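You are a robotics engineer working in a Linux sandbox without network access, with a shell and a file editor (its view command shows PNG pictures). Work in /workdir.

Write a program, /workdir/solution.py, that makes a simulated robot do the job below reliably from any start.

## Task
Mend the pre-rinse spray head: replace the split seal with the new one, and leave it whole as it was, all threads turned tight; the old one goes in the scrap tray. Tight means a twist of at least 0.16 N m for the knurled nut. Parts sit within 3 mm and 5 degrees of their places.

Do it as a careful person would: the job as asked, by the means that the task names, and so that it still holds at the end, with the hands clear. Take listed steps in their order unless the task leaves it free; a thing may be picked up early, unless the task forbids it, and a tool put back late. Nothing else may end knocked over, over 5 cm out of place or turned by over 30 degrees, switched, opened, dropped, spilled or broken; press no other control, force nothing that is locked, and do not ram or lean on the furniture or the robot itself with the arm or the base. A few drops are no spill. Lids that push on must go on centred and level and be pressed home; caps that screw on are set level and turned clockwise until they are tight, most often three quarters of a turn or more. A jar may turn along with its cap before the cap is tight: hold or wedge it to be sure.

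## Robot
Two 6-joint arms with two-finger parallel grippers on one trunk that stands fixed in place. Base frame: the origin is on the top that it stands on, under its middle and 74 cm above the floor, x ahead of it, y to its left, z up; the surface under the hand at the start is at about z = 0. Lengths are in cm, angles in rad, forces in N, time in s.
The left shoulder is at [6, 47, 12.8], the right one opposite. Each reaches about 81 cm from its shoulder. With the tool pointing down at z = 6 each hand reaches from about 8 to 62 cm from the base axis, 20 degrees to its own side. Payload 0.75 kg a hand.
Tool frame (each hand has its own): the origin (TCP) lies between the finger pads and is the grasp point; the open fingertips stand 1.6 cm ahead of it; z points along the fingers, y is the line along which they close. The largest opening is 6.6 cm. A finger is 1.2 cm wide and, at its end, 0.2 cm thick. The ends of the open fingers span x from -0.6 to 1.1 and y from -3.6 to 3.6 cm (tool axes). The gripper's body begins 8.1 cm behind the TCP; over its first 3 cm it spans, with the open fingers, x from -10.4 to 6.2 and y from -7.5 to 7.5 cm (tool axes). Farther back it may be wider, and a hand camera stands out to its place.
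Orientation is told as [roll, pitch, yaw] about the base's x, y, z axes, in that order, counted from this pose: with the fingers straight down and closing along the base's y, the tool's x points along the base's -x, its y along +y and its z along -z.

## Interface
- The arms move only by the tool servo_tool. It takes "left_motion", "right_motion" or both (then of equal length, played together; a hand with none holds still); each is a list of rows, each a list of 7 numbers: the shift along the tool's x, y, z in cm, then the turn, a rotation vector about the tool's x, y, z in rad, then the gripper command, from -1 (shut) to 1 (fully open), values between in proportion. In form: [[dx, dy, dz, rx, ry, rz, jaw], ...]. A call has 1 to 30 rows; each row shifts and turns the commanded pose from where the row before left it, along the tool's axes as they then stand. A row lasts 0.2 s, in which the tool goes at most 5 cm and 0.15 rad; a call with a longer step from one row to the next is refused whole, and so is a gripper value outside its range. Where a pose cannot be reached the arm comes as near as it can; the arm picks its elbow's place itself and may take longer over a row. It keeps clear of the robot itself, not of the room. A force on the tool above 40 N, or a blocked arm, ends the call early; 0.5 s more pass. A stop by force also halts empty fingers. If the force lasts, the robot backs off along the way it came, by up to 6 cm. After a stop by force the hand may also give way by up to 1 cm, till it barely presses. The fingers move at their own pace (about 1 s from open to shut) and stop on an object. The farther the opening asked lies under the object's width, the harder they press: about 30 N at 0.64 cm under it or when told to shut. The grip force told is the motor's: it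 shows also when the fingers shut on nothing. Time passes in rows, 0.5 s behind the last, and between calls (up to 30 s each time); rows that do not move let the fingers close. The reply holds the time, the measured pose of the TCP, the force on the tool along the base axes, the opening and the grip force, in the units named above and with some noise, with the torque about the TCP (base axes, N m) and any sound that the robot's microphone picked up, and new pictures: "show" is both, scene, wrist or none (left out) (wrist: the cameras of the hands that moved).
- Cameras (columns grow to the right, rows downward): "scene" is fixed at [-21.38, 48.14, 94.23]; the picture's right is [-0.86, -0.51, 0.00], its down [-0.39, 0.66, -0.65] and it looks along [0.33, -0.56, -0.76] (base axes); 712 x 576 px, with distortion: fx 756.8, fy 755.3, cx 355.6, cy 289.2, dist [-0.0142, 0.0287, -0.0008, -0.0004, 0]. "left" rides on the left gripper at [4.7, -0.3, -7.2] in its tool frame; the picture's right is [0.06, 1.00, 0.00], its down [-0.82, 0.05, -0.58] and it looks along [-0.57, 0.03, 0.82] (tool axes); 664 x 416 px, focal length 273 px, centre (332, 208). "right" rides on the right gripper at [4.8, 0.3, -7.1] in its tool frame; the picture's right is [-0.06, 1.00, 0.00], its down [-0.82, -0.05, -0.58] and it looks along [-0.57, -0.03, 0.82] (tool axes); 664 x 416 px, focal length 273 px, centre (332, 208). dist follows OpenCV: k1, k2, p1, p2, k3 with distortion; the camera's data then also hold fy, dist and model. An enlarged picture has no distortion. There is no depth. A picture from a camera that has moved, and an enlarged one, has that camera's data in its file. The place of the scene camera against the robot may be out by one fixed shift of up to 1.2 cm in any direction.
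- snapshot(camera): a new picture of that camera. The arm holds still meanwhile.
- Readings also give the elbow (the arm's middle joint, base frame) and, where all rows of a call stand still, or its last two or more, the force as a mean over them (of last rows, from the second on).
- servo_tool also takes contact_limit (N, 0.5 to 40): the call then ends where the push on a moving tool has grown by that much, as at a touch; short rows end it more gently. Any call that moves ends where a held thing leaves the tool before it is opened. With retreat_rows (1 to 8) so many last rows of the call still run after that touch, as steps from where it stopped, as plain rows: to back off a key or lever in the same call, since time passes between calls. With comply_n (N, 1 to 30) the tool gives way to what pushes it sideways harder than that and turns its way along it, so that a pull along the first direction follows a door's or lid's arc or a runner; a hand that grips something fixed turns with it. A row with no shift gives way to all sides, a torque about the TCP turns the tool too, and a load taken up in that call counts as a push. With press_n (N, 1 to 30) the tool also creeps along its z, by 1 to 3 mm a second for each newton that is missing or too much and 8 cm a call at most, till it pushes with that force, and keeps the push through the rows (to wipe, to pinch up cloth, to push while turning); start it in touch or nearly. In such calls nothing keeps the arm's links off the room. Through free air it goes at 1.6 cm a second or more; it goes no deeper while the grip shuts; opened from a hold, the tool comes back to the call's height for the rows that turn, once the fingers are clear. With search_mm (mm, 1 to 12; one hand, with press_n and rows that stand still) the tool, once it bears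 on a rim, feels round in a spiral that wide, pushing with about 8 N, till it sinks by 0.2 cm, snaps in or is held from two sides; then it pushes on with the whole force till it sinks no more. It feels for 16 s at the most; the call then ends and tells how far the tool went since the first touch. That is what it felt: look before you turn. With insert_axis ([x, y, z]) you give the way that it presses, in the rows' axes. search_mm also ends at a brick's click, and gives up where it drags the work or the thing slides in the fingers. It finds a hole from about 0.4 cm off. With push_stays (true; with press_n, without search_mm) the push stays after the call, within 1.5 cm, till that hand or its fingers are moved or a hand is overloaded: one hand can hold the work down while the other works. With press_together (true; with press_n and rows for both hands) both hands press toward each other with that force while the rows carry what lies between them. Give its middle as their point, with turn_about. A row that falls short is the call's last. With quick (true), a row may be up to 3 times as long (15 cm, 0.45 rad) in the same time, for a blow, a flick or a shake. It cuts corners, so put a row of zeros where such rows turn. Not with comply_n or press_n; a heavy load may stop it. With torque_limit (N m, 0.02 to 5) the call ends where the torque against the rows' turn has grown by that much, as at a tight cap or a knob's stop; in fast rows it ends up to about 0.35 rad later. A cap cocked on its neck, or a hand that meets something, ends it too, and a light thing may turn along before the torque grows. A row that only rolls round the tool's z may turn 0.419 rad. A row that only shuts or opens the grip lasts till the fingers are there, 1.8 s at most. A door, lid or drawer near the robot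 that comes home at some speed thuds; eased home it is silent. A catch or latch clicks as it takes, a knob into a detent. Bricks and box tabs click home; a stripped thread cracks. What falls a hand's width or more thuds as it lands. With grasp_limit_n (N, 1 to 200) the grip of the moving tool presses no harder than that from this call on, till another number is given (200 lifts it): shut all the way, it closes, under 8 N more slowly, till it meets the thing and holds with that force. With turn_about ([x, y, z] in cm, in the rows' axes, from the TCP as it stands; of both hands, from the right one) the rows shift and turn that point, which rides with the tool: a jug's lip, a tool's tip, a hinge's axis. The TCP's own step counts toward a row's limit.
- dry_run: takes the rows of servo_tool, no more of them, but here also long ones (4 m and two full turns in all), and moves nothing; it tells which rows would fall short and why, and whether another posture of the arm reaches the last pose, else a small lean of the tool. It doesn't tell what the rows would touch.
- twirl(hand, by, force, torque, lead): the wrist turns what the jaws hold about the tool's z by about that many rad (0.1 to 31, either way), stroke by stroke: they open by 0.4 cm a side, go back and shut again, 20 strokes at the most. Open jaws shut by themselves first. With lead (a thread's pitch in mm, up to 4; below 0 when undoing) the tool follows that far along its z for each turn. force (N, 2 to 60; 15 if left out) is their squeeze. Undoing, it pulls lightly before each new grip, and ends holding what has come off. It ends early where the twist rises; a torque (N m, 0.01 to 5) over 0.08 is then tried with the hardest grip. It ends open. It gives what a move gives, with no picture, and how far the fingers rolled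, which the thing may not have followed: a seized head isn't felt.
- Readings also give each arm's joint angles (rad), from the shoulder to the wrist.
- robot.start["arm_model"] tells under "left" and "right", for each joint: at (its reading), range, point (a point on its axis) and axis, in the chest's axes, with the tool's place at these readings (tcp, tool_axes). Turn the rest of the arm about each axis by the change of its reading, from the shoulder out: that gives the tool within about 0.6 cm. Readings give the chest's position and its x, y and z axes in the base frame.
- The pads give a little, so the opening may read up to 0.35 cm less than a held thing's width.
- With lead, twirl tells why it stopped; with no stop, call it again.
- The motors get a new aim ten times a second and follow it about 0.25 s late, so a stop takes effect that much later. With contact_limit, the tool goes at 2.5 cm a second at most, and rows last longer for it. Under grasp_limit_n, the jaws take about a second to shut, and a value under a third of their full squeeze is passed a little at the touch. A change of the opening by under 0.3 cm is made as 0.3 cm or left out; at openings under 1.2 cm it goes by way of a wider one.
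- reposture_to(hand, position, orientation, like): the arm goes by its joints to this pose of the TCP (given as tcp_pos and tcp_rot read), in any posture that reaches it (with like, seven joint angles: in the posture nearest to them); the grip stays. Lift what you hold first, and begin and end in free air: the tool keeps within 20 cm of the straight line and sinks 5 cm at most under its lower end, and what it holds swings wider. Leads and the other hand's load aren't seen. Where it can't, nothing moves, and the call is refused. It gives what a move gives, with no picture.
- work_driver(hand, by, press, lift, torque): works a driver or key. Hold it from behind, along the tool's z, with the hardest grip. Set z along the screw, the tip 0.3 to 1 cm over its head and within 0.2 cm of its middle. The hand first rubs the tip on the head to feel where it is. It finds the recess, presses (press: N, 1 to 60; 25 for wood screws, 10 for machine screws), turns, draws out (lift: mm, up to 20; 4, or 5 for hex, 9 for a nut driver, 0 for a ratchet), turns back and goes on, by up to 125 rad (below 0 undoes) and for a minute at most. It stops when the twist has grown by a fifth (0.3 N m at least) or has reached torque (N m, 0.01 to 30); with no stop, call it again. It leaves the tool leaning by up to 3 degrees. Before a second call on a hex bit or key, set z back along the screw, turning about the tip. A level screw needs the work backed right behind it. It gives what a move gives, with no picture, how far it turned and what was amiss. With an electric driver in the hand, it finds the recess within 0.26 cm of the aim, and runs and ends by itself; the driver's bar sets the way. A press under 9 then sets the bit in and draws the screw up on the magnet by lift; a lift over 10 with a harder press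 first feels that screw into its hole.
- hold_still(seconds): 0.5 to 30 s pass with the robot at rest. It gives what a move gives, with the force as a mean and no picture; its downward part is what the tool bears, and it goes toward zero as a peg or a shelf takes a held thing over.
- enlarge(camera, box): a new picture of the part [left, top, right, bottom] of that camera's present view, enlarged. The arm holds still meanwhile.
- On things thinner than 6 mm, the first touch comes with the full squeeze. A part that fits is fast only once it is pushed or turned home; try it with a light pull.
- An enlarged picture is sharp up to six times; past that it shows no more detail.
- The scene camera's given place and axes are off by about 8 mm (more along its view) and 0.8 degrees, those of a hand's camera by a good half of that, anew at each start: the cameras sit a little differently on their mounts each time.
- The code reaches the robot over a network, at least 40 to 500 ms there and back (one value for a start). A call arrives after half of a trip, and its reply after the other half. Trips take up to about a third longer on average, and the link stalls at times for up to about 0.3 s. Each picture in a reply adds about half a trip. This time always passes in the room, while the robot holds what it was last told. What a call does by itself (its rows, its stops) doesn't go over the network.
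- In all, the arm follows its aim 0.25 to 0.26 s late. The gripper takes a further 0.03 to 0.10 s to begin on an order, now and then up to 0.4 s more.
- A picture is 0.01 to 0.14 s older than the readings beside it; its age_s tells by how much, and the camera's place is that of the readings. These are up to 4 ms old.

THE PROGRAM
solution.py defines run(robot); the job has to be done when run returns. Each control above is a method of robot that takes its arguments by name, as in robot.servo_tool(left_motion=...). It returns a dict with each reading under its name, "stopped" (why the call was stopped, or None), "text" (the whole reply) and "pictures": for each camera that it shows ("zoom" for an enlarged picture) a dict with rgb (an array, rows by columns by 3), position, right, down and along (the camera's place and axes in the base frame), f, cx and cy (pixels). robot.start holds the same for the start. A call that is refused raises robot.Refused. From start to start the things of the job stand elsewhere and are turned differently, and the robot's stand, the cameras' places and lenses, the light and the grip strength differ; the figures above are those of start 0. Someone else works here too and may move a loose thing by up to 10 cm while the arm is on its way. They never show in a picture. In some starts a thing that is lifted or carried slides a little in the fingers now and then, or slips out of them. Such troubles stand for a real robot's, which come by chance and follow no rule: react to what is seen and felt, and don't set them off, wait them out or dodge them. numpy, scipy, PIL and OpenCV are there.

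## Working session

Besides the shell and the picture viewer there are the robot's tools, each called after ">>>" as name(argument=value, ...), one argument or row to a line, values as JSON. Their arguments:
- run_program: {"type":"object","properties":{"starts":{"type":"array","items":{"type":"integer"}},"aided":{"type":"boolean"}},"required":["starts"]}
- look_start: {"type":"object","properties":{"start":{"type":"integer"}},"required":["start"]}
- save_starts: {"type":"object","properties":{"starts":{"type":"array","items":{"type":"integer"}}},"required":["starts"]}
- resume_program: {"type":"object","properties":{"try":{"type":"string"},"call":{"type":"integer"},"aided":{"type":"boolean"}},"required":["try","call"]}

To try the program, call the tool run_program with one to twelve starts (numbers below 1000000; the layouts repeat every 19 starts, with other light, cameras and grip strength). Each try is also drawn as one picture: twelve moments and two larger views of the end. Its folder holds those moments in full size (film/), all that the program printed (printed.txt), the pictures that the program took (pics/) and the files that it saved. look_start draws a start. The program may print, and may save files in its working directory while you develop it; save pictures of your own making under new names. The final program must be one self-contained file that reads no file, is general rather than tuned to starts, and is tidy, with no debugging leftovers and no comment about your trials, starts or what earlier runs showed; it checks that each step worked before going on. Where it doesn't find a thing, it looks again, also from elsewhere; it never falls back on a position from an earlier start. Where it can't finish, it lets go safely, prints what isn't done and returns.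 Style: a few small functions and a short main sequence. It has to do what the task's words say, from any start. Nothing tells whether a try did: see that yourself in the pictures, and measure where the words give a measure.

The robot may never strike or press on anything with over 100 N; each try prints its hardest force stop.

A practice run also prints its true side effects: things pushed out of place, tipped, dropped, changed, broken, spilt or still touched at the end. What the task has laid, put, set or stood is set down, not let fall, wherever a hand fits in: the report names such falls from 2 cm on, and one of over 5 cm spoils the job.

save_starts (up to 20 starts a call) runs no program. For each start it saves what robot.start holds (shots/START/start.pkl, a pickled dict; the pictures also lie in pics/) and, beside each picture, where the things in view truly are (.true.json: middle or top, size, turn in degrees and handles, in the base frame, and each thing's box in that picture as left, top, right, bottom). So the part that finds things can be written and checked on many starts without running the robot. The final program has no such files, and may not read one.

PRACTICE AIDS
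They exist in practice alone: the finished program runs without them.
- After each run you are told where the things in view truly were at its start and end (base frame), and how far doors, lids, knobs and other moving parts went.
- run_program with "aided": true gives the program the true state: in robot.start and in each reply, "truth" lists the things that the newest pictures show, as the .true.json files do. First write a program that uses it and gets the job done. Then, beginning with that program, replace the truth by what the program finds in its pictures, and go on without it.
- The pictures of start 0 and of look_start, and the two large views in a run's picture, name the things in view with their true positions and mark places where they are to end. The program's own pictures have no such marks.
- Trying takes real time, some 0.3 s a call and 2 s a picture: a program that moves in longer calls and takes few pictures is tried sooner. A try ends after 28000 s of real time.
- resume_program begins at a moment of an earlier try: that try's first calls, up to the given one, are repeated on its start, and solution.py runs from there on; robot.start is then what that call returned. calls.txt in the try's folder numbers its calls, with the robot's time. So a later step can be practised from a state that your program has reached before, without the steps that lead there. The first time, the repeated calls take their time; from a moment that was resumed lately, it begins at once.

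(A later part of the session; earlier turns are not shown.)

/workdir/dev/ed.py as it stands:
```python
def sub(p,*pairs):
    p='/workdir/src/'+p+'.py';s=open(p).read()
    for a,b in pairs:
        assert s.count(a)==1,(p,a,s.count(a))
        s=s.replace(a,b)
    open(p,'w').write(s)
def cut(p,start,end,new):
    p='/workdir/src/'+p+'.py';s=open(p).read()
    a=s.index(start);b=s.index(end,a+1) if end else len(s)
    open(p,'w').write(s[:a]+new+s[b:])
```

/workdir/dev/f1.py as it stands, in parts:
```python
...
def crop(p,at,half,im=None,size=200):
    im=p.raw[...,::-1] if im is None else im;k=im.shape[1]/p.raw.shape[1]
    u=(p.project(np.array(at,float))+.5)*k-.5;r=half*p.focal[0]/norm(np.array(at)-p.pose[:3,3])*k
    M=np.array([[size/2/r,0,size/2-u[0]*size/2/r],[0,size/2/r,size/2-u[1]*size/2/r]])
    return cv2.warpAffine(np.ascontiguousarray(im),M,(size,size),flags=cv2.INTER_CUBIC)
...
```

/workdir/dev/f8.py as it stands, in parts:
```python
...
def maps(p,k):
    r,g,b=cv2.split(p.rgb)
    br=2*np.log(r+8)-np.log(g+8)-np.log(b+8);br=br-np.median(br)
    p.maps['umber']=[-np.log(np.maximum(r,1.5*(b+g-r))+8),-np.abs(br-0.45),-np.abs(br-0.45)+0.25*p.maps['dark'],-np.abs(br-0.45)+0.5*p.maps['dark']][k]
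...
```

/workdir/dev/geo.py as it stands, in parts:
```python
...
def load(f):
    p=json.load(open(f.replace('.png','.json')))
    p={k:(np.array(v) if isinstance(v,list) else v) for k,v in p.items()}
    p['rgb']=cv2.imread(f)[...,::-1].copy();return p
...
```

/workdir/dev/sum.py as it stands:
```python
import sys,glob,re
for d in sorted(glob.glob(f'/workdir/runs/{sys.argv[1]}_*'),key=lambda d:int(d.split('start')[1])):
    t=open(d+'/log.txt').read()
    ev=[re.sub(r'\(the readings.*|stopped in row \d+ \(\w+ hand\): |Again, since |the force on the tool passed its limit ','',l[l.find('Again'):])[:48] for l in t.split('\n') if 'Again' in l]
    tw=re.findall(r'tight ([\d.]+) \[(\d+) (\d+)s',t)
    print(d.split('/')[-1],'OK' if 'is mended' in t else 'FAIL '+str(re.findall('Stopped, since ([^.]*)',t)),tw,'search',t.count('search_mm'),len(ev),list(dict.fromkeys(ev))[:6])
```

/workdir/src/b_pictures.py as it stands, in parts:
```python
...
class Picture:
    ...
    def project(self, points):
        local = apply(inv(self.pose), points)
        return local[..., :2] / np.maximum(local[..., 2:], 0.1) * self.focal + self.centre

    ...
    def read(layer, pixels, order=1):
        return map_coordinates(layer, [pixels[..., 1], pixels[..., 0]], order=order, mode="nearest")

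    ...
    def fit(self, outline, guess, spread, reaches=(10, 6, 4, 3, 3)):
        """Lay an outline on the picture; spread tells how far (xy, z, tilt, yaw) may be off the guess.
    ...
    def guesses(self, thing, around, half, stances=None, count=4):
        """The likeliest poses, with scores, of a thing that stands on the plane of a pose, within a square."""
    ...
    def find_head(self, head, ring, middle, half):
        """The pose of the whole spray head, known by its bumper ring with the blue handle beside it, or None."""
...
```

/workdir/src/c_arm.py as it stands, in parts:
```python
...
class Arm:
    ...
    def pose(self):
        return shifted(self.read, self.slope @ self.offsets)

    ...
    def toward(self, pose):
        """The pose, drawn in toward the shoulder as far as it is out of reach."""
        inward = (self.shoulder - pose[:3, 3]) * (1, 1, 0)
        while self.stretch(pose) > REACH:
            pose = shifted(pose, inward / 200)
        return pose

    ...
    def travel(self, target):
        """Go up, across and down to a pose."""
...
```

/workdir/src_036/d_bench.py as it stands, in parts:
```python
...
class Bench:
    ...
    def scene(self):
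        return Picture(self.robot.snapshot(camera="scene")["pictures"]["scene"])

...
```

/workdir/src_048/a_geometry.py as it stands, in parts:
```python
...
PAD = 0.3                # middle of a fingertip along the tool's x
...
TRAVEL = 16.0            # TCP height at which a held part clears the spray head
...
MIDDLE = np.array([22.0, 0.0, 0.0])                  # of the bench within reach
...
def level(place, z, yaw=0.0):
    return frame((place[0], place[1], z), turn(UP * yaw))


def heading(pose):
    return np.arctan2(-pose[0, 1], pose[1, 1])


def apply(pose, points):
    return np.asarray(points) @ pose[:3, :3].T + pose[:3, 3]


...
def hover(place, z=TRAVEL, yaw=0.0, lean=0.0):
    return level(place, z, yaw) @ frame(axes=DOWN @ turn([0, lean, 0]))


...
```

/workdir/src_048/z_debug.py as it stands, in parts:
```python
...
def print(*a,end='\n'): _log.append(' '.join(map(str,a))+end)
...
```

```bash
cd /workdir; for s in 79 82 87 94 95 96 97 98 99; do awk '/fit_on/{p=$3" "$4} /creep/{c=$0} /search_mm/{print FILENAME, p, c, substr($0,1,110)}' runs/051_start$s/log.txt; done | cut -c6-230; grep -B8 -A6 "isn't plain" runs/051_start96/log.txt | cut -c1-160; grep -B7 -A12 "is stuck" runs/051_start87/log.txt | cut -c1-160
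```

```text
051_start79/log.txt new seal    creep True [-0.05 -0.05  0.73] F [-1.2, -7.3, -0.9]    press 8 {'search_mm': 3} [18.68 -2.96  8.71] [-5.8, 10.2, 18.1] None
051_start79/log.txt bumper ring    creep True [-0.08 -0.17  3.15] F [-3.6, -11.2, -4.1]    press 8 {'search_mm': 3} [18.56 -3.06  9.21] [5.7, 9.5, 8.3] None
051_start82/log.txt new seal    creep True [0.   0.01 0.85] F [0.1, -15.4, 0.1]    press 8 {'search_mm': 3} [13.02  4.47  8.69] [7.5, 7.6, 17.8] None
051_start82/log.txt bumper ring    creep True [ 0.08 -0.06  1.02] F [0.4, 11.7, -3.6]    press 8 {'search_mm': 3} [13.33  4.19  9.26] [0.5, -6.7, 4.3] None
051_start87/log.txt bumper ring    creep True [ 0.06 -0.18  3.35] F [-2.2, -12.3, -3.6]    press 8 {'search_mm': 3} [14.93 -2.69  9.02] [1.2, 9.2, 6.2] None
051_start94/log.txt new seal    creep True [0.07 0.05 0.63] F [0.3, -2.5, 3.5]    press 8 {'search_mm': 3} [ 23.53 -12.18   8.89] [4.3, 0.2, 13.4] None
051_start95/log.txt bumper ring    creep True [0.05 0.07 0.98] F [-3.5, -8.1, -1.7]    press 8 {'search_mm': 3} [18.72 -6.79  9.15] [0.2, -1.9, 0.9] None
051_start96/log.txt bumper ring    creep True [-0.01 -0.03  1.06] F [-0.4, 9.2, 0.8]    press 8 {'search_mm': 3} [13.56  6.39  9.23] [-0.8, 2.9, 2.3] None
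051_start97/log.txt new seal    creep True [-0.13  0.05  0.7 ] F [-3.1, -6.7, 0.2]    press 8 {'search_mm': 3} [12.74 -6.57  8.79] [3.3, -24.9, 15.9] None
051_start97/log.txt bumper ring    creep True [-0.01  0.03  1.04] F [-2.8, -9.6, -0.9]    press 8 {'search_mm': 3} [12.74 -6.39  9.24] [0.1, -2.1, 2.5] None
051_start98/log.txt bumper ring    creep True [0.05 0.14 0.97] F [-3.3, -10.7, -2.0]    press 8 {'search_mm': 3} [17.56 -2.88  9.16] [0.4, -4.7, 14.2] None
051_start99/log.txt new seal    creep True [-0.06  0.09  1.43] F [-4.5, 9.4, -4.3]    press 8 {'search_mm': 3} [23.79  6.45  8.71] [8.0, -6.2, 16.0] None
 calib left 1.0 [ 4.64 -0.35 -7.37]
 calib right 1.0 [ 4.31 -0.08 -6.97]
Again, since the vice isn't plain to see.
 calib left 1.0 [ 4.64 -0.36 -7.37]
 calib right 0.99 [ 4.32 -0.06 -6.96]
Again, since the vice isn't plain to see.
 calib left 1.0 [ 4.64 -0.36 -7.37]
 calib right 1.0 [ 4.33 -0.05 -6.96]
   reg 0.97 err [ 1.52 -1.73  0.03 -5.18 -2.36 -3.97] z 20.2
   reg 0.93 err [ 1.76 -1.77 -0.15 -5.06 -2.23 -3.32] z 15.6
   reg 0.99 err [ 0.44  0.15  0.22  0.18  2.32 -0.31] z 20.2
   reg 0.97 err [0.68 0.12 0.22 0.38 2.82 0.18] z 15.7
   reg 0.96 err [ 1.89 -0.32 -0.23 -0.69 -2.81 -2.68] z 14.1
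   fitted split seal True 0.96 [0. 0. 0. 0. 0. 0.]
  pick left split seal [302 464s]
   reg 0.92 err [ 1.94 -0.3  -0.24 -0.71 -2.74 -3.  ] z 10.1
   creep False [-0.11  0.01  0.01] F [0.2, -0.4, 4.7]
   shut 3.47 32.8
   creep True [-0.02 -0.   -3.99] F [2.5, -15.2, 3.4]
Again, since the split seal is stuck on the stud.
  find left split seal [321 488s]
   reg 0.96 err [ 1.88 -0.35 -0.24 -0.75 -2.87 -2.51] z 16.5
   reg 0.96 err [ 1.91 -0.31 -0.24 -0.8  -2.9  -2.75] z 14.4
   fitted split seal True 0.96 [0. 0. 0. 0. 0. 0.]
  pick left split seal [326 494s]
   reg 0.93 err [ 1.95 -0.28 -0.25 -0.74 -2.76 -2.93] z 10.0
   creep False [ 0.02  0.06 -0.3 ] F [-1.7, 14.8, -1.5]
   shut 3.47 33.2
   creep False [0.   0.05 0.13] F [2.4, -11.7, -1.8]
  put_in_tray left split seal [343 515s]
   held split seal 0.96 [0.25 0.05 2.26] [-0.53 -3.73] w 1.72 bel [ 9.65 25.89 14.09]  true [8.1, 25.7, 14.4] tilt 0
   sight scrap tray True 1.0 [ 9.51 26.11 -0.13] tilt 0.2 75.0 z 15.9  true [7.9, 26.0, 1.3] tilt 0
```

```bash
cd /workdir; ls runs/051_start96/pics | grep png | head -14; grep -m1 survey runs/051_start96/log.txt; python3 - <<'E'
from PIL import Image
import glob
f=sorted(glob.glob('/workdir/runs/051_start96/pics/*.png'))
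f=[x for x in f if not x.split('/')[-1].startswith('000')][2:12]
print([x.split('/')[-1] for x in f])
c=Image.new('RGB',(1328,3*416))
sel=[f[0],f[1],f[5],f[9]]
for k,x in enumerate(sel): c.paste(Image.open(x).resize((664,416)),(k%2*664,k//2*416))
c.crop((0,0,1328,832)).save('/workdir/dev/t.png')
E
```

```text
000_left.png
000_right.png
000_scene.png
002_left.png
004_right.png
005_scene.png
009_right.png
010_left.png
014_right.png
015_scene.png
017_left.png
027_right.png
028_left.png
031_right.png
survey [52 97s] [13.3  6.6] -1.7 tray [ 4.88 23.98] seal [ 14.13 -13.07]
['005_scene.png', '009_right.png', '010_left.png', '014_right.png', '015_scene.png', '017_left.png', '027_right.png', '028_left.png', '031_right.png', '033_scene.png']
```

View /workdir/dev/t.png

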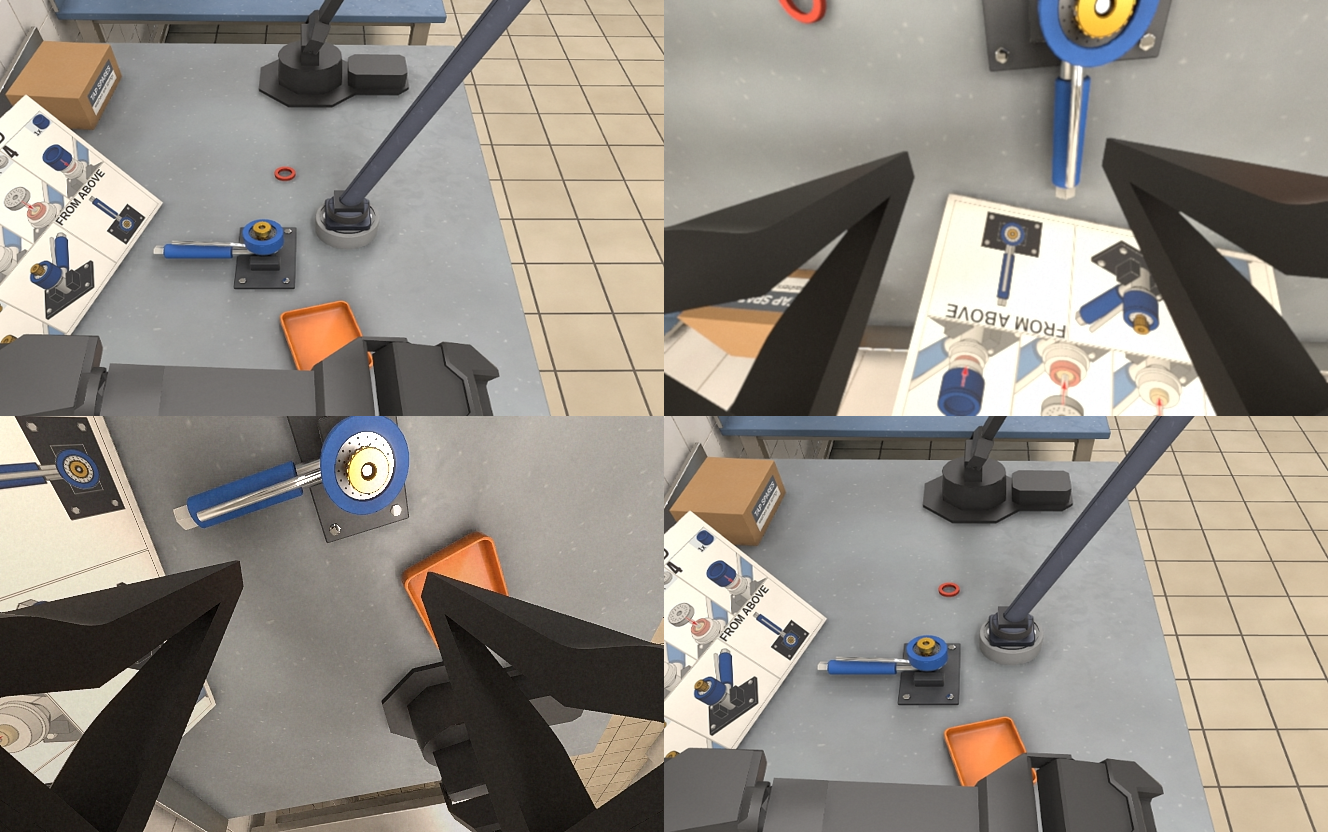

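```bash
cd /workdir; cat dev/s2.py; cat > dev/s3.py <<'E'
from dev.f1 import *
def loadp(j):
    d=json.load(open(j));d=dict(d,rgb=cv2.imread(j[:-4]+'png')[...,::-1]);return Picture(d)
def cands(p,middle=MIDDLE,half=26):
    out=[]
    for score, guess in p.guesses(ring, level(middle, ring.seat), half, count=6):
        best=(-9,None)
        for yaw in np.arange(-np.pi, np.pi, 0.05):
            trial = level(guess[:3, 3], 0, yaw)
            blue = np.clip([p.read(p.maps["blue"], p.project(apply(trial, [(x, y, 3) for x in range(7, 15)]))) for y in (-1, -0.5, 0.5, 1, -3, 3)], 0, 1)
            merit = score * (blue[:4].mean() - blue[4:].mean())
            if merit>best[0]: best=(merit,trial)
        q,m=p.fit(head.outline,best[1],(1,0.1,0.005,0.06))
        out.append((round(float(best[0]),3),round(float(score),2),guess[:2,3].round(1),round(np.degrees(heading(best[1]))),round(float(m),2)))
    return sorted(out,key=lambda e:-e[0])
if __name__=='__main__':
    for j in sys.argv[1:]:
        print(j)
        for c in cands(loadp(j))[:4]: print('  ',c)
E
python3 -m dev.s3 runs/051_start96/pics/{005_scene,015_scene,033_scene,017_left}.json; ls runs/051_start96/pics/*.png | sed -n 14,22p
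```

```text
from dev.off import *
import sys,time
for n in map(int,sys.argv[1:]):
    st=start(n);T=truth(n);p=Picture(st['pictures']['scene']);t0=time.time()
    h=p.find_head(head,ring,MIDDLE,26);s=f'{n} '
    tr=lambda nm:np.array([t for k,t in T.items() if nm in k][0]['centre'][:2]) if any(nm in k for k in T) else np.array([np.nan]*2)
    s+=f"head {None if h is None else (h[:2,3]-tr('nut')).round(1)} {'' if h is None else np.degrees(heading(h)).round()}"
    for t in (tray,new):
        r=p.find(t,level(MIDDLE,0),34,0.45,0.03);s+=f" | {t.name} {None if r is None else (r[:2,3]-tr(t.name)).round(1)}"
    print(s,round(time.time()-t0,1))
runs/051_start96/pics/005_scene.json
   (0.515, 0.6, array([15.9,  8.5]), 3, 0.86)
   (0.125, 0.16, array([16.2,  6.7]), 12, 0.86)
   (0.066, 0.17, array([13.3, -5.7]), 84, 0.09)
   (0.002, 0.21, array([ 6.5, 25.1]), -54, 0.11)
runs/051_start96/pics/015_scene.json
   (0.515, 0.6, array([15.9,  8.5]), 3, 0.86)
   (0.126, 0.17, array([16.2,  6.7]), 12, 0.86)
   (0.067, 0.17, array([13.3, -5.6]), 84, 0.1)
   (0.003, 0.22, array([ 6.4, 25.2]), -54, 0.1)
runs/051_start96/pics/033_scene.json
   (0.516, 0.6, array([15.9,  8.5]), 3, 0.86)
   (0.067, 0.17, array([13.3, -5.7]), 84, 0.11)
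   (0.022, 0.16, array([44.8, 14.7]), -77, 0.15)
   (0.002, 0.21, array([ 6.5, 25.2]), -54, 0.11)
runs/051_start96/pics/017_left.json
   (0.254, 0.38, array([13.2,  6.3]), -108, 0.14)
   (0.077, 0.19, array([ 7. , 14.9]), -71, 0.1)
   (0.061, 0.21, array([ 8.3, 17.3]), -77, 0.06)
   (0.045, 0.19, array([23.3,  2.6]), 144, 0.12)
runs/051_start96/pics/031_right.png
runs/051_start96/pics/033_scene.png
runs/051_start96/pics/035_left.png
runs/051_start96/pics/043_right.png
runs/051_start96/pics/047_right.png
runs/051_start96/pics/053_left.png
runs/051_start96/pics/057_left.png
runs/051_start96/pics/065_right.png
runs/051_start96/pics/073_left.png
```

```bash
cd /workdir; python3 - <<'E'
import sys;sys.path.insert(0,'/workdir/dev')
from ed import sub
sub('b_pictures',('''        best, pose = 0.08, None
''','''        best, pose, layer = 0.08, None, self.maps["blue"] * self.free
'''),('''self.read(self.maps["blue"], self.project(apply(trial''','''self.read(layer, self.project(apply(trial'''),
('''        return None if pose is None else level(pose[:3, 3], 0, heading(self.fit(head.outline, pose, (1, 0.1, 0.005, 0.06))[0]))
''','''        seen, match = (None, 0) if pose is None else self.fit(head.outline, pose, (1, 0.1, 0.005, 0.06))
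        return level(pose[:3, 3], 0, heading(seen)) if match > 0.3 else None
'''))
sub('d_bench',('''        arm.travel(arm.toward(self.head.pose @ hover((PAD, 0), height)))
''','''        """Look down on the head; from higher up the hand leans, to have the vice well inside the picture."""
        arm.travel(arm.toward(self.head.pose @ hover((PAD, 0), height, lean=0.05 * max(height - TRAVEL, 0))))
'''))
E
cat > dev/s4.py <<'E'
from dev.s3 import *
import multiprocessing as mp
def one(j):
    p=loadp(j);ms=[];f=p.fit
    p.fit=lambda *a,**k:(lambda r:(ms.append(r[1]),r)[1])(f(*a,**k))
    h=p.find_head(head,ring,MIDDLE,26)
    return j.split('/')[3],None if h is None else (h[:2,3].round(1),round(np.degrees(heading(h)))),round(ms[0],2) if ms else None
if __name__=='__main__':
    J=[sorted(glob.glob(r+'/pics/*scene.json'))[1] for r in glob.glob('/workdir/runs/0[45][6781]_*') if len(glob.glob(r+'/pics/*scene.json'))>1]
    with mp.Pool(2) as P: R=P.map(one,J)
    print(len(R),sorted(R,key=lambda e:e[2] or 0)[:6],max(abs(r[1][1]) for r in R if r[1]))
    for j in ('017_left','009_right','027_right'): print(one(f'/workdir/runs/051_start96/pics/{j}.json'))
E
OMP_NUM_THREADS=1 python3 -m dev.s4
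```

```text
52 [('047_start80', None, None), ('051_start93', (array([12.5,  8.1]), -1), np.float64(0.64)), ('048_start93', (array([12.5,  8.1]), -1), np.float64(0.64)), ('046_start61', (array([21.6,  6.4]), 0), np.float64(0.71)), ('048_start86', (array([ 22.4, -13.5]), -1), np.float64(0.83)), ('046_start58', (array([12.7,  5.8]), 0), np.float64(0.84))] 2
('051_start96', (array([13.2,  6.3]), -1), np.float64(0.81))
('051_start96', (array([10.7,  9.8]), 2), np.float64(0.85))
('051_start96', None, None)
```

```bash
cd /workdir; head -12 runs/047_start80/log.txt | cut -c1-150; python3 -m dev.s3 $(ls runs/047_start80/pics/*scene.json | sed -n 2p); cp $(ls runs/047_start80/pics/*scene.png | sed -n 2p) dev/t.png
```

```text
 calib left 1.0 [ 4.88  0.15 -6.71]
 calib right 0.97 [ 4.61  0.14 -6.86]
   reg 0.91 err [-0.01  0.51 -0.08 -1.89 -2.28 -2.16] z 19.8
   reg 0.91 err [-0.01  0.53 -0.1  -2.3  -2.72 -1.78] z 16.5
   reg 0.92 err [-1.46 -0.67  0.16 -4.63  1.42 -4.65] z 20.3
   reg 0.9 err [-1.31 -0.81  0.05 -4.76  1.24 -4.47] z 15.8
survey [34 60s] [22.5  7.3] -5.7 tray [29.7  19.89] seal [ 29.71 -16.  ]
   reg 0.88 err [-1.34 -0.79  0.01 -4.78  1.18 -4.52] z 15.9
   reg 0.88 err [-1.32 -0.84  0.02 -4.87  1.2  -4.4 ] z 14.3
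(0.00) (-0.05) (-0.05) (-0.09) (-0.01) (0.08) (0.15) (0.11) (0.22) (0.28) (0.33) (0.31) (0.35) (0.42) (0.43) (0.48)   find left knurled nut [165 258s]
   reg 0.9 err [-1.32 -0.84  0.1  -4.66  1.14 -4.46] z 16.2
   reg 0.9 err [-1.3  -0.87  0.02 -4.67  1.1  -4.31] z 13.6
runs/047_start80/pics/009_scene.json
   (0.064, 0.46, array([21.5,  6.4]), 0, 0.58)
   (0.044, 0.17, array([26.7, 14.6]), -80, 0.14)
   (0.04, 0.14, array([22.8, 18.8]), -65, 0.16)
   (0.033, 0.15, array([21.6,  2.7]), 35, 0.15)
```

View /workdir/dev/t.png

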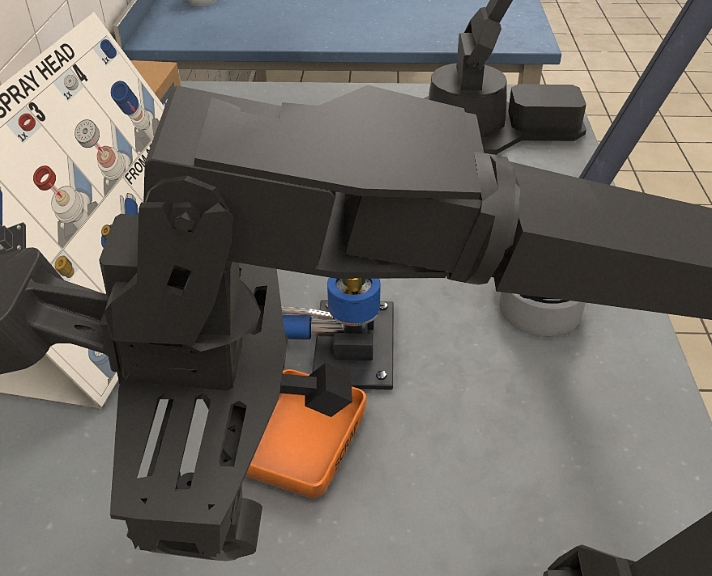

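```bash
cd /workdir; dev/mk
```

```text
1264 solution.py
```

>>> run_program(
  starts=[100,101,102,103,104,105,106,107,108,109,110,111],
)

```text
start 100: the program ran to its end; ended at 993 s after 732 calls; force stops 0; side effects: none; picture: runs/052_start100/film.png
truly, at the start (base frame, cm): new seal middle [11.9, -28.9, 0.5], turned 62.0 degrees; spray face middle [12.5, -8.0, 8.4], turned -90.0 degrees; bumper ring middle [12.5, -8.0, 7.7], turned -90.0 degrees; knurled nut middle [12.5, -8.0, 9.9], turned -90.0 degrees; spray scrap top [15.2, 8.3, 0.4], turned -105.0 degrees; tap spares box middle [51.5, -54.0, 5.0], turned -95.0 degrees
truly, at the end (base frame, cm): spray face middle [12.5, -8.0, 8.4], turned -92.0 degrees; bumper ring middle [12.5, -8.0, 7.7], turned -90.0 degrees; knurled nut middle [12.5, -8.0, 9.9], turned 97.0 degrees; split seal middle [15.2, 8.3, 0.9], turned -105.0 degrees; spray scrap top [15.2, 8.3, 0.4], turned -105.0 degrees; tap spares box middle [51.5, -54.0, 5.0], turned -95.0 degrees
The spray head is mended.

start 101: the program ran to its end; ended at 1117 s after 721 calls; force stops 0; side effects: none; picture: runs/052_start101/film.png
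truly, at the start (base frame, cm): new seal middle [5.5, -11.7, 0.5], turned 90.0 degrees; spray face middle [12.5, 2.0, 8.4], turned -90.0 degrees; bumper ring middle [12.5, 2.0, 7.7], turned -90.0 degrees; knurled nut middle [12.5, 2.0, 9.9], turned -90.0 degrees; spray scrap top [6.4, 22.8, 0.4], turned -96.0 degrees; leaflet middle [44.4, -4.4, 13.3], turned -80.0 degrees; scrap tray middle [6.4, 22.8, 1.3], turned -96.0 degrees
truly, at the end (base frame, cm): spray face middle [12.6, 2.0, 8.4], turned -92.0 degrees; bumper ring middle [12.5, 2.0, 7.7], turned -92.0 degrees; knurled nut middle [12.5, 2.0, 9.9], turned 78.0 degrees; split seal middle [6.4, 22.9, 0.9], turned -91.0 degrees; spray scrap top [6.4, 22.8, 0.4], turned -96.0 degrees; tap spares box middle [51.5, -44.0, 5.0], turned -95.0 degrees; scrap tray middle [6.4, 22.8, 1.3], turned -96.0 degrees
The spray head is mended.

start 102: the program ran to its end; ended at 876 s after 714 calls; force stops 0; side effects: none; picture: runs/052_start102/film.png
truly, at the start (base frame, cm): new seal middle [10.6, -21.4, 0.5], turned -161.0 degrees; spray face middle [22.5, 2.0, 8.4], turned -90.0 degrees; bumper ring middle [22.5, 2.0, 7.7], turned -90.0 degrees; knurled nut middle [22.5, 2.0, 9.9], turned -90.0 degrees; spray scrap top [14.6, 22.5, 0.4], turned -87.0 degrees; scrap tray middle [14.6, 22.5, 1.3], turned -87.0 degrees; leaflet middle [57.9, -2.9, 13.3], turned -96.0 degrees
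truly, at the end (base frame, cm): spray face middle [22.5, 2.0, 8.4], turned -138.0 degrees; bumper ring middle [22.5, 2.0, 7.7], turned -105.0 degrees; knurled nut middle [22.5, 2.0, 9.9], turned 110.0 degrees; split seal middle [14.5, 22.5, 0.9], turned -98.0 degrees; spray scrap top [14.6, 22.5, 0.4], turned -87.0 degrees; scrap tray middle [14.6, 22.5, 1.3], turned -87.0 degrees; tap spares box middle [61.5, -44.0, 5.0], turned -95.0 degrees
Again, since the spray face is no longer under the hand.
The spray head is mended.

start 103: the program ran to its end; ended at 1061 s after 762 calls; force stops 0; side effects: none; picture: runs/052_start103/film.png
truly, at the start (base frame, cm): new seal middle [29.5, -17.4, 0.5], turned 41.0 degrees; spray face middle [27.5, -8.0, 8.4], turned -90.0 degrees; bumper ring middle [27.5, -8.0, 7.7], turned -90.0 degrees; knurled nut middle [27.5, -8.0, 9.9], turned -90.0 degrees; spray scrap top [35.7, 22.9, 0.4], turned -97.0 degrees; scrap tray middle [35.7, 22.9, 1.3], turned -97.0 degrees; leaflet middle [66.7, 0.0, 13.3], turned -93.0 degrees
truly, at the end (base frame, cm): spray face middle [27.5, -8.0, 8.4], turned -86.0 degrees; bumper ring middle [27.5, -8.0, 7.7], turned -87.0 degrees; knurled nut middle [27.5, -8.0, 9.9], turned 63.0 degrees; split seal middle [35.2, 23.2, 0.9], turned -77.0 degrees; spray scrap top [35.5, 23.1, 0.4], turned -97.0 degrees; scrap tray middle [35.5, 23.1, 1.3], turned -97.0 degrees
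The spray head is mended.

start 104: the program ran to its end; ended at 1111 s after 777 calls; force stops 0; side effects: none; picture: runs/052_start104/film.png
truly, at the start (base frame, cm): new seal middle [30.3, -14.0, 0.5], turned 179.0 degrees; spray face middle [27.5, -3.0, 8.4], turned -90.0 degrees; bumper ring middle [27.5, -3.0, 7.7], turned -90.0 degrees; knurled nut middle [27.5, -3.0, 9.9], turned -90.0 degrees; spray scrap top [18.2, 11.6, 0.4], turned -53.0 degrees; scrap tray middle [18.2, 11.6, 1.3], turned -53.0 degrees; leaflet middle [58.4, 5.7, 13.3], turned -102.0 degrees
truly, at the end (base frame, cm): spray face middle [27.5, -3.1, 8.4], turned -87.0 degrees; bumper ring middle [27.5, -3.0, 7.7], turned -87.0 degrees; knurled nut middle [27.5, -3.0, 9.9], turned 66.0 degrees; split seal middle [18.1, 11.4, 0.9], turned -105.0 degrees; spray scrap top [18.2, 11.6, 0.4], turned -53.0 degrees; tap spares box middle [66.5, -49.0, 5.0], turned -95.0 degrees
The spray head is mended.

start 105: the program ran to its end; ended at 956 s after 754 calls; force stops 0; side effects: none; picture: runs/052_start105/film.png
truly, at the start (base frame, cm): new seal middle [15.8, -15.7, 0.5], turned -110.0 degrees; spray face middle [22.5, -13.0, 8.4], turned -90.0 degrees; bumper ring middle [22.5, -13.0, 7.7], turned -90.0 degrees; knurled nut middle [22.5, -13.0, 9.9], turned -90.0 degrees; spray scrap top [16.1, 6.0, 0.4], turned -91.0 degrees; leaflet middle [48.2, -1.4, 13.3], turned -72.0 degrees; tap spares box middle [61.5, -59.0, 5.0], turned -95.0 degrees
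truly, at the end (base frame, cm): spray face middle [22.5, -13.0, 8.4], turned -93.0 degrees; bumper ring middle [22.5, -13.0, 7.7], turned -88.0 degrees; knurled nut middle [22.5, -13.0, 9.9], turned 110.0 degrees; split seal middle [15.9, 5.9, 0.9], turned -117.0 degrees; spray scrap top [16.1, 6.0, 0.4], turned -91.0 degrees; tap spares box middle [61.5, -59.0, 5.0], turned -95.0 degrees
Again, since the place for the split seal isn't free.
Again, since the knurled nut is no longer under the hand.
The spray head is mended.

start 106: the program ran to its end; ended at 936 s after 735 calls; force stops 0; side effects: none; picture: runs/052_start106/film.png
truly, at the start (base frame, cm): new seal middle [23.6, -19.6, 0.5], turned -61.0 degrees; spray face middle [12.5, -3.0, 8.4], turned -90.0 degrees; bumper ring middle [12.5, -3.0, 7.7], turned -90.0 degrees; knurled nut middle [12.5, -3.0, 9.9], turned -90.0 degrees; spray scrap top [7.9, 26.0, 0.4], turned -105.0 degrees; leaflet middle [51.1, -8.9, 13.3], turned -93.0 degrees; scrap tray middle [7.9, 26.0, 1.3], turned -105.0 degrees
truly, at the end (base frame, cm): spray face middle [12.5, -3.1, 8.4], turned -93.0 degrees; bumper ring middle [12.5, -3.0, 7.7], turned -92.0 degrees; knurled nut middle [12.5, -3.0, 9.9], turned 95.0 degrees; split seal middle [7.9, 25.9, 0.9], turned -78.0 degrees; spray scrap top [7.9, 25.9, 0.4], turned -105.0 degrees; tap spares box middle [51.5, -49.0, 5.0], turned -95.0 degrees; scrap tray middle [7.9, 25.9, 1.3], turned -105.0 degrees
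The spray head is mended.

start 107: the program ran to its end; ended at 928 s after 767 calls; force stops 0; side effects: none; picture: runs/052_start107/film.png
truly, at the start (base frame, cm): new seal middle [20.1, -10.7, 0.5], turned -40.0 degrees; spray face middle [27.5, -13.0, 8.4], turned -90.0 degrees; bumper ring middle [27.5, -13.0, 7.7], turned -90.0 degrees; knurled nut middle [27.5, -13.0, 9.9], turned -90.0 degrees; spray scrap top [24.1, 15.1, 0.4], turned -77.0 degrees; scrap tray middle [24.1, 15.1, 1.3], turned -77.0 degrees; leaflet middle [60.9, -7.3, 13.3], turned -96.0 degrees
truly, at the end (base frame, cm): spray face middle [27.5, -13.1, 8.4], turned -84.0 degrees; bumper ring middle [27.5, -13.0, 7.7], turned -89.0 degrees; knurled nut middle [27.5, -13.0, 9.9], turned 39.0 degrees; split seal middle [23.8, 15.3, 0.9], turned -88.0 degrees; spray scrap top [24.1, 15.1, 0.4], turned -77.0 degrees; scrap tray middle [24.1, 15.1, 1.3], turned -77.0 degrees
Again, since the place for the bumper ring isn't free.
The spray head is mended.

start 108: the program ran to its end; ended at 1143 s after 696 calls; force stops 0; side effects: none; picture: runs/052_start108/film.png
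truly, at the start (base frame, cm): new seal middle [13.5, -11.2, 0.5], turned -158.0 degrees; spray face middle [32.5, -8.0, 8.4], turned -90.0 degrees; bumper ring middle [32.5, -8.0, 7.7], turned -90.0 degrees; knurled nut middle [32.5, -8.0, 9.9], turned -90.0 degrees; spray scrap top [22.9, 5.4, 0.4], turned -120.0 degrees; scrap tray middle [22.9, 5.4, 1.3], turned -120.0 degrees; leaflet middle [59.5, -14.4, 13.3], turned -107.0 degrees
truly, at the end (base frame, cm): spray face middle [32.6, -8.0, 8.4], turned -90.0 degrees; bumper ring middle [32.5, -8.0, 7.7], turned -83.0 degrees; knurled nut middle [32.5, -8.0, 9.9], turned 71.0 degrees; split seal middle [22.8, 5.3, 0.9], turned -105.0 degrees; spray scrap top [22.9, 5.4, 0.4], turned -120.0 degrees
The spray head is mended.

start 109: the program ran to its end; ended at 847 s after 718 calls; force stops 0; side effects: none; picture: runs/052_start109/film.png
truly, at the start (base frame, cm): new seal middle [12.6, -9.2, 0.5], turned 152.0 degrees; spray face middle [22.5, 2.0, 8.4], turned -90.0 degrees; bumper ring middle [22.5, 2.0, 7.7], turned -90.0 degrees; knurled nut middle [22.5, 2.0, 9.9], turned -90.0 degrees; spray scrap top [19.7, 31.0, 0.4], turned -116.0 degrees; scrap tray middle [19.7, 31.0, 1.3], turned -116.0 degrees; tap spares box middle [61.5, -44.0, 5.0], turned -95.0 degrees; leaflet middle [56.7, 3.6, 13.3], turned -87.0 degrees
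truly, at the end (base frame, cm): spray face middle [22.5, 2.0, 8.4], turned -88.0 degrees; bumper ring middle [22.5, 2.0, 7.7], turned -103.0 degrees; knurled nut middle [22.5, 2.0, 9.9], turned 92.0 degrees; split seal middle [19.6, 31.1, 0.9], turned -92.0 degrees; spray scrap top [19.7, 31.0, 0.4], turned -116.0 degrees; scrap tray middle [19.7, 31.0, 1.3], turned -116.0 degrees; tap spares box middle [61.5, -44.0, 5.0], turned -95.0 degrees
The spray head is mended.

start 110: the program ran to its end; ended at 935 s after 706 calls; force stops 0; side effects: none; picture: runs/052_start110/film.png
truly, at the start (base frame, cm): new seal middle [12.0, -19.2, 0.5], turned -101.0 degrees; spray face middle [17.5, -8.0, 8.4], turned -90.0 degrees; bumper ring middle [17.5, -8.0, 7.7], turned -90.0 degrees; knurled nut middle [17.5, -8.0, 9.9], turned -90.0 degrees; spray scrap top [24.5, 8.8, 0.4], turned -62.0 degrees; scrap tray middle [24.5, 8.8, 1.3], turned -62.0 degrees; leaflet middle [52.5, -15.8, 13.3], turned -105.0 degrees
truly, at the end (base frame, cm): spray face middle [17.5, -8.1, 8.4], turned -92.0 degrees; bumper ring middle [17.5, -8.0, 7.7], turned -91.0 degrees; knurled nut middle [17.5, -8.0, 9.9], turned 79.0 degrees; split seal middle [24.5, 8.9, 0.9], turned -105.0 degrees; spray scrap top [24.6, 8.8, 0.4], turned -62.0 degrees; tap spares box middle [56.5, -54.0, 5.0], turned -95.0 degrees
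The spray head is mended.

start 111: the program ran to its end; ended at 801 s after 717 calls; force stops 0; side effects: none; picture: runs/052_start111/film.png
truly, at the start (base frame, cm): new seal middle [33.6, 8.2, 0.5], turned 70.0 degrees; spray face middle [22.5, 2.0, 8.4], turned -90.0 degrees; bumper ring middle [22.5, 2.0, 7.7], turned -90.0 degrees; knurled nut middle [22.5, 2.0, 9.9], turned -90.0 degrees; spray scrap top [10.4, 15.5, 0.4], turned -88.0 degrees; leaflet middle [59.7, 12.5, 13.3], turned -97.0 degrees; scrap tray middle [10.4, 15.5, 1.3], turned -88.0 degrees
truly, at the end (base frame, cm): spray face middle [22.6, 2.0, 8.4], turned -105.0 degrees; bumper ring middle [22.5, 2.0, 7.7], turned -104.0 degrees; knurled nut middle [22.5, 2.0, 9.9], turned 99.0 degrees; split seal middle [10.3, 15.6, 0.9], turned -77.0 degrees; spray scrap top [10.4, 15.5, 0.4], turned -88.0 degrees; tap spares box middle [61.5, -44.0, 5.0], turned -95.0 degrees; scrap tray middle [10.4, 15.5, 1.3], turned -88.0 degrees
The spray head is mended.
```

```bash
cd /workdir; python3 dev/sum.py 052
```

```text
052_start100 OK [('0.35', '710', '952')] search 1 0 []
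052_start101 OK [('0.34', '705', '1088')] search 1 0 []
052_start102 OK [('0.29', '697', '853')] search 3 1 ['the spray face is no longer under the hand.']
052_start103 OK [('0.28', '739', '1022')] search 1 0 []
052_start104 OK [('0.28', '753', '1067')] search 0 0 []
052_start105 OK [('0.34', '731', '920')] search 1 2 ["the place for the split seal isn't free.", 'the knurled nut is no longer under the hand.']
052_start106 OK [('0.32', '714', '899')] search 0 0 []
052_start107 OK [('0.36', '741', '890')] search 1 1 ["the place for the bumper ring isn't free."]
052_start108 OK [('0.36', '674', '1095')] search 0 0 []
052_start109 OK [('0.32', '701', '822')] search 0 0 []
052_start110 OK [('0.35', '681', '893')] search 0 0 []
052_start111 OK [('0.35', '700', '780')] search 1 0 []
```

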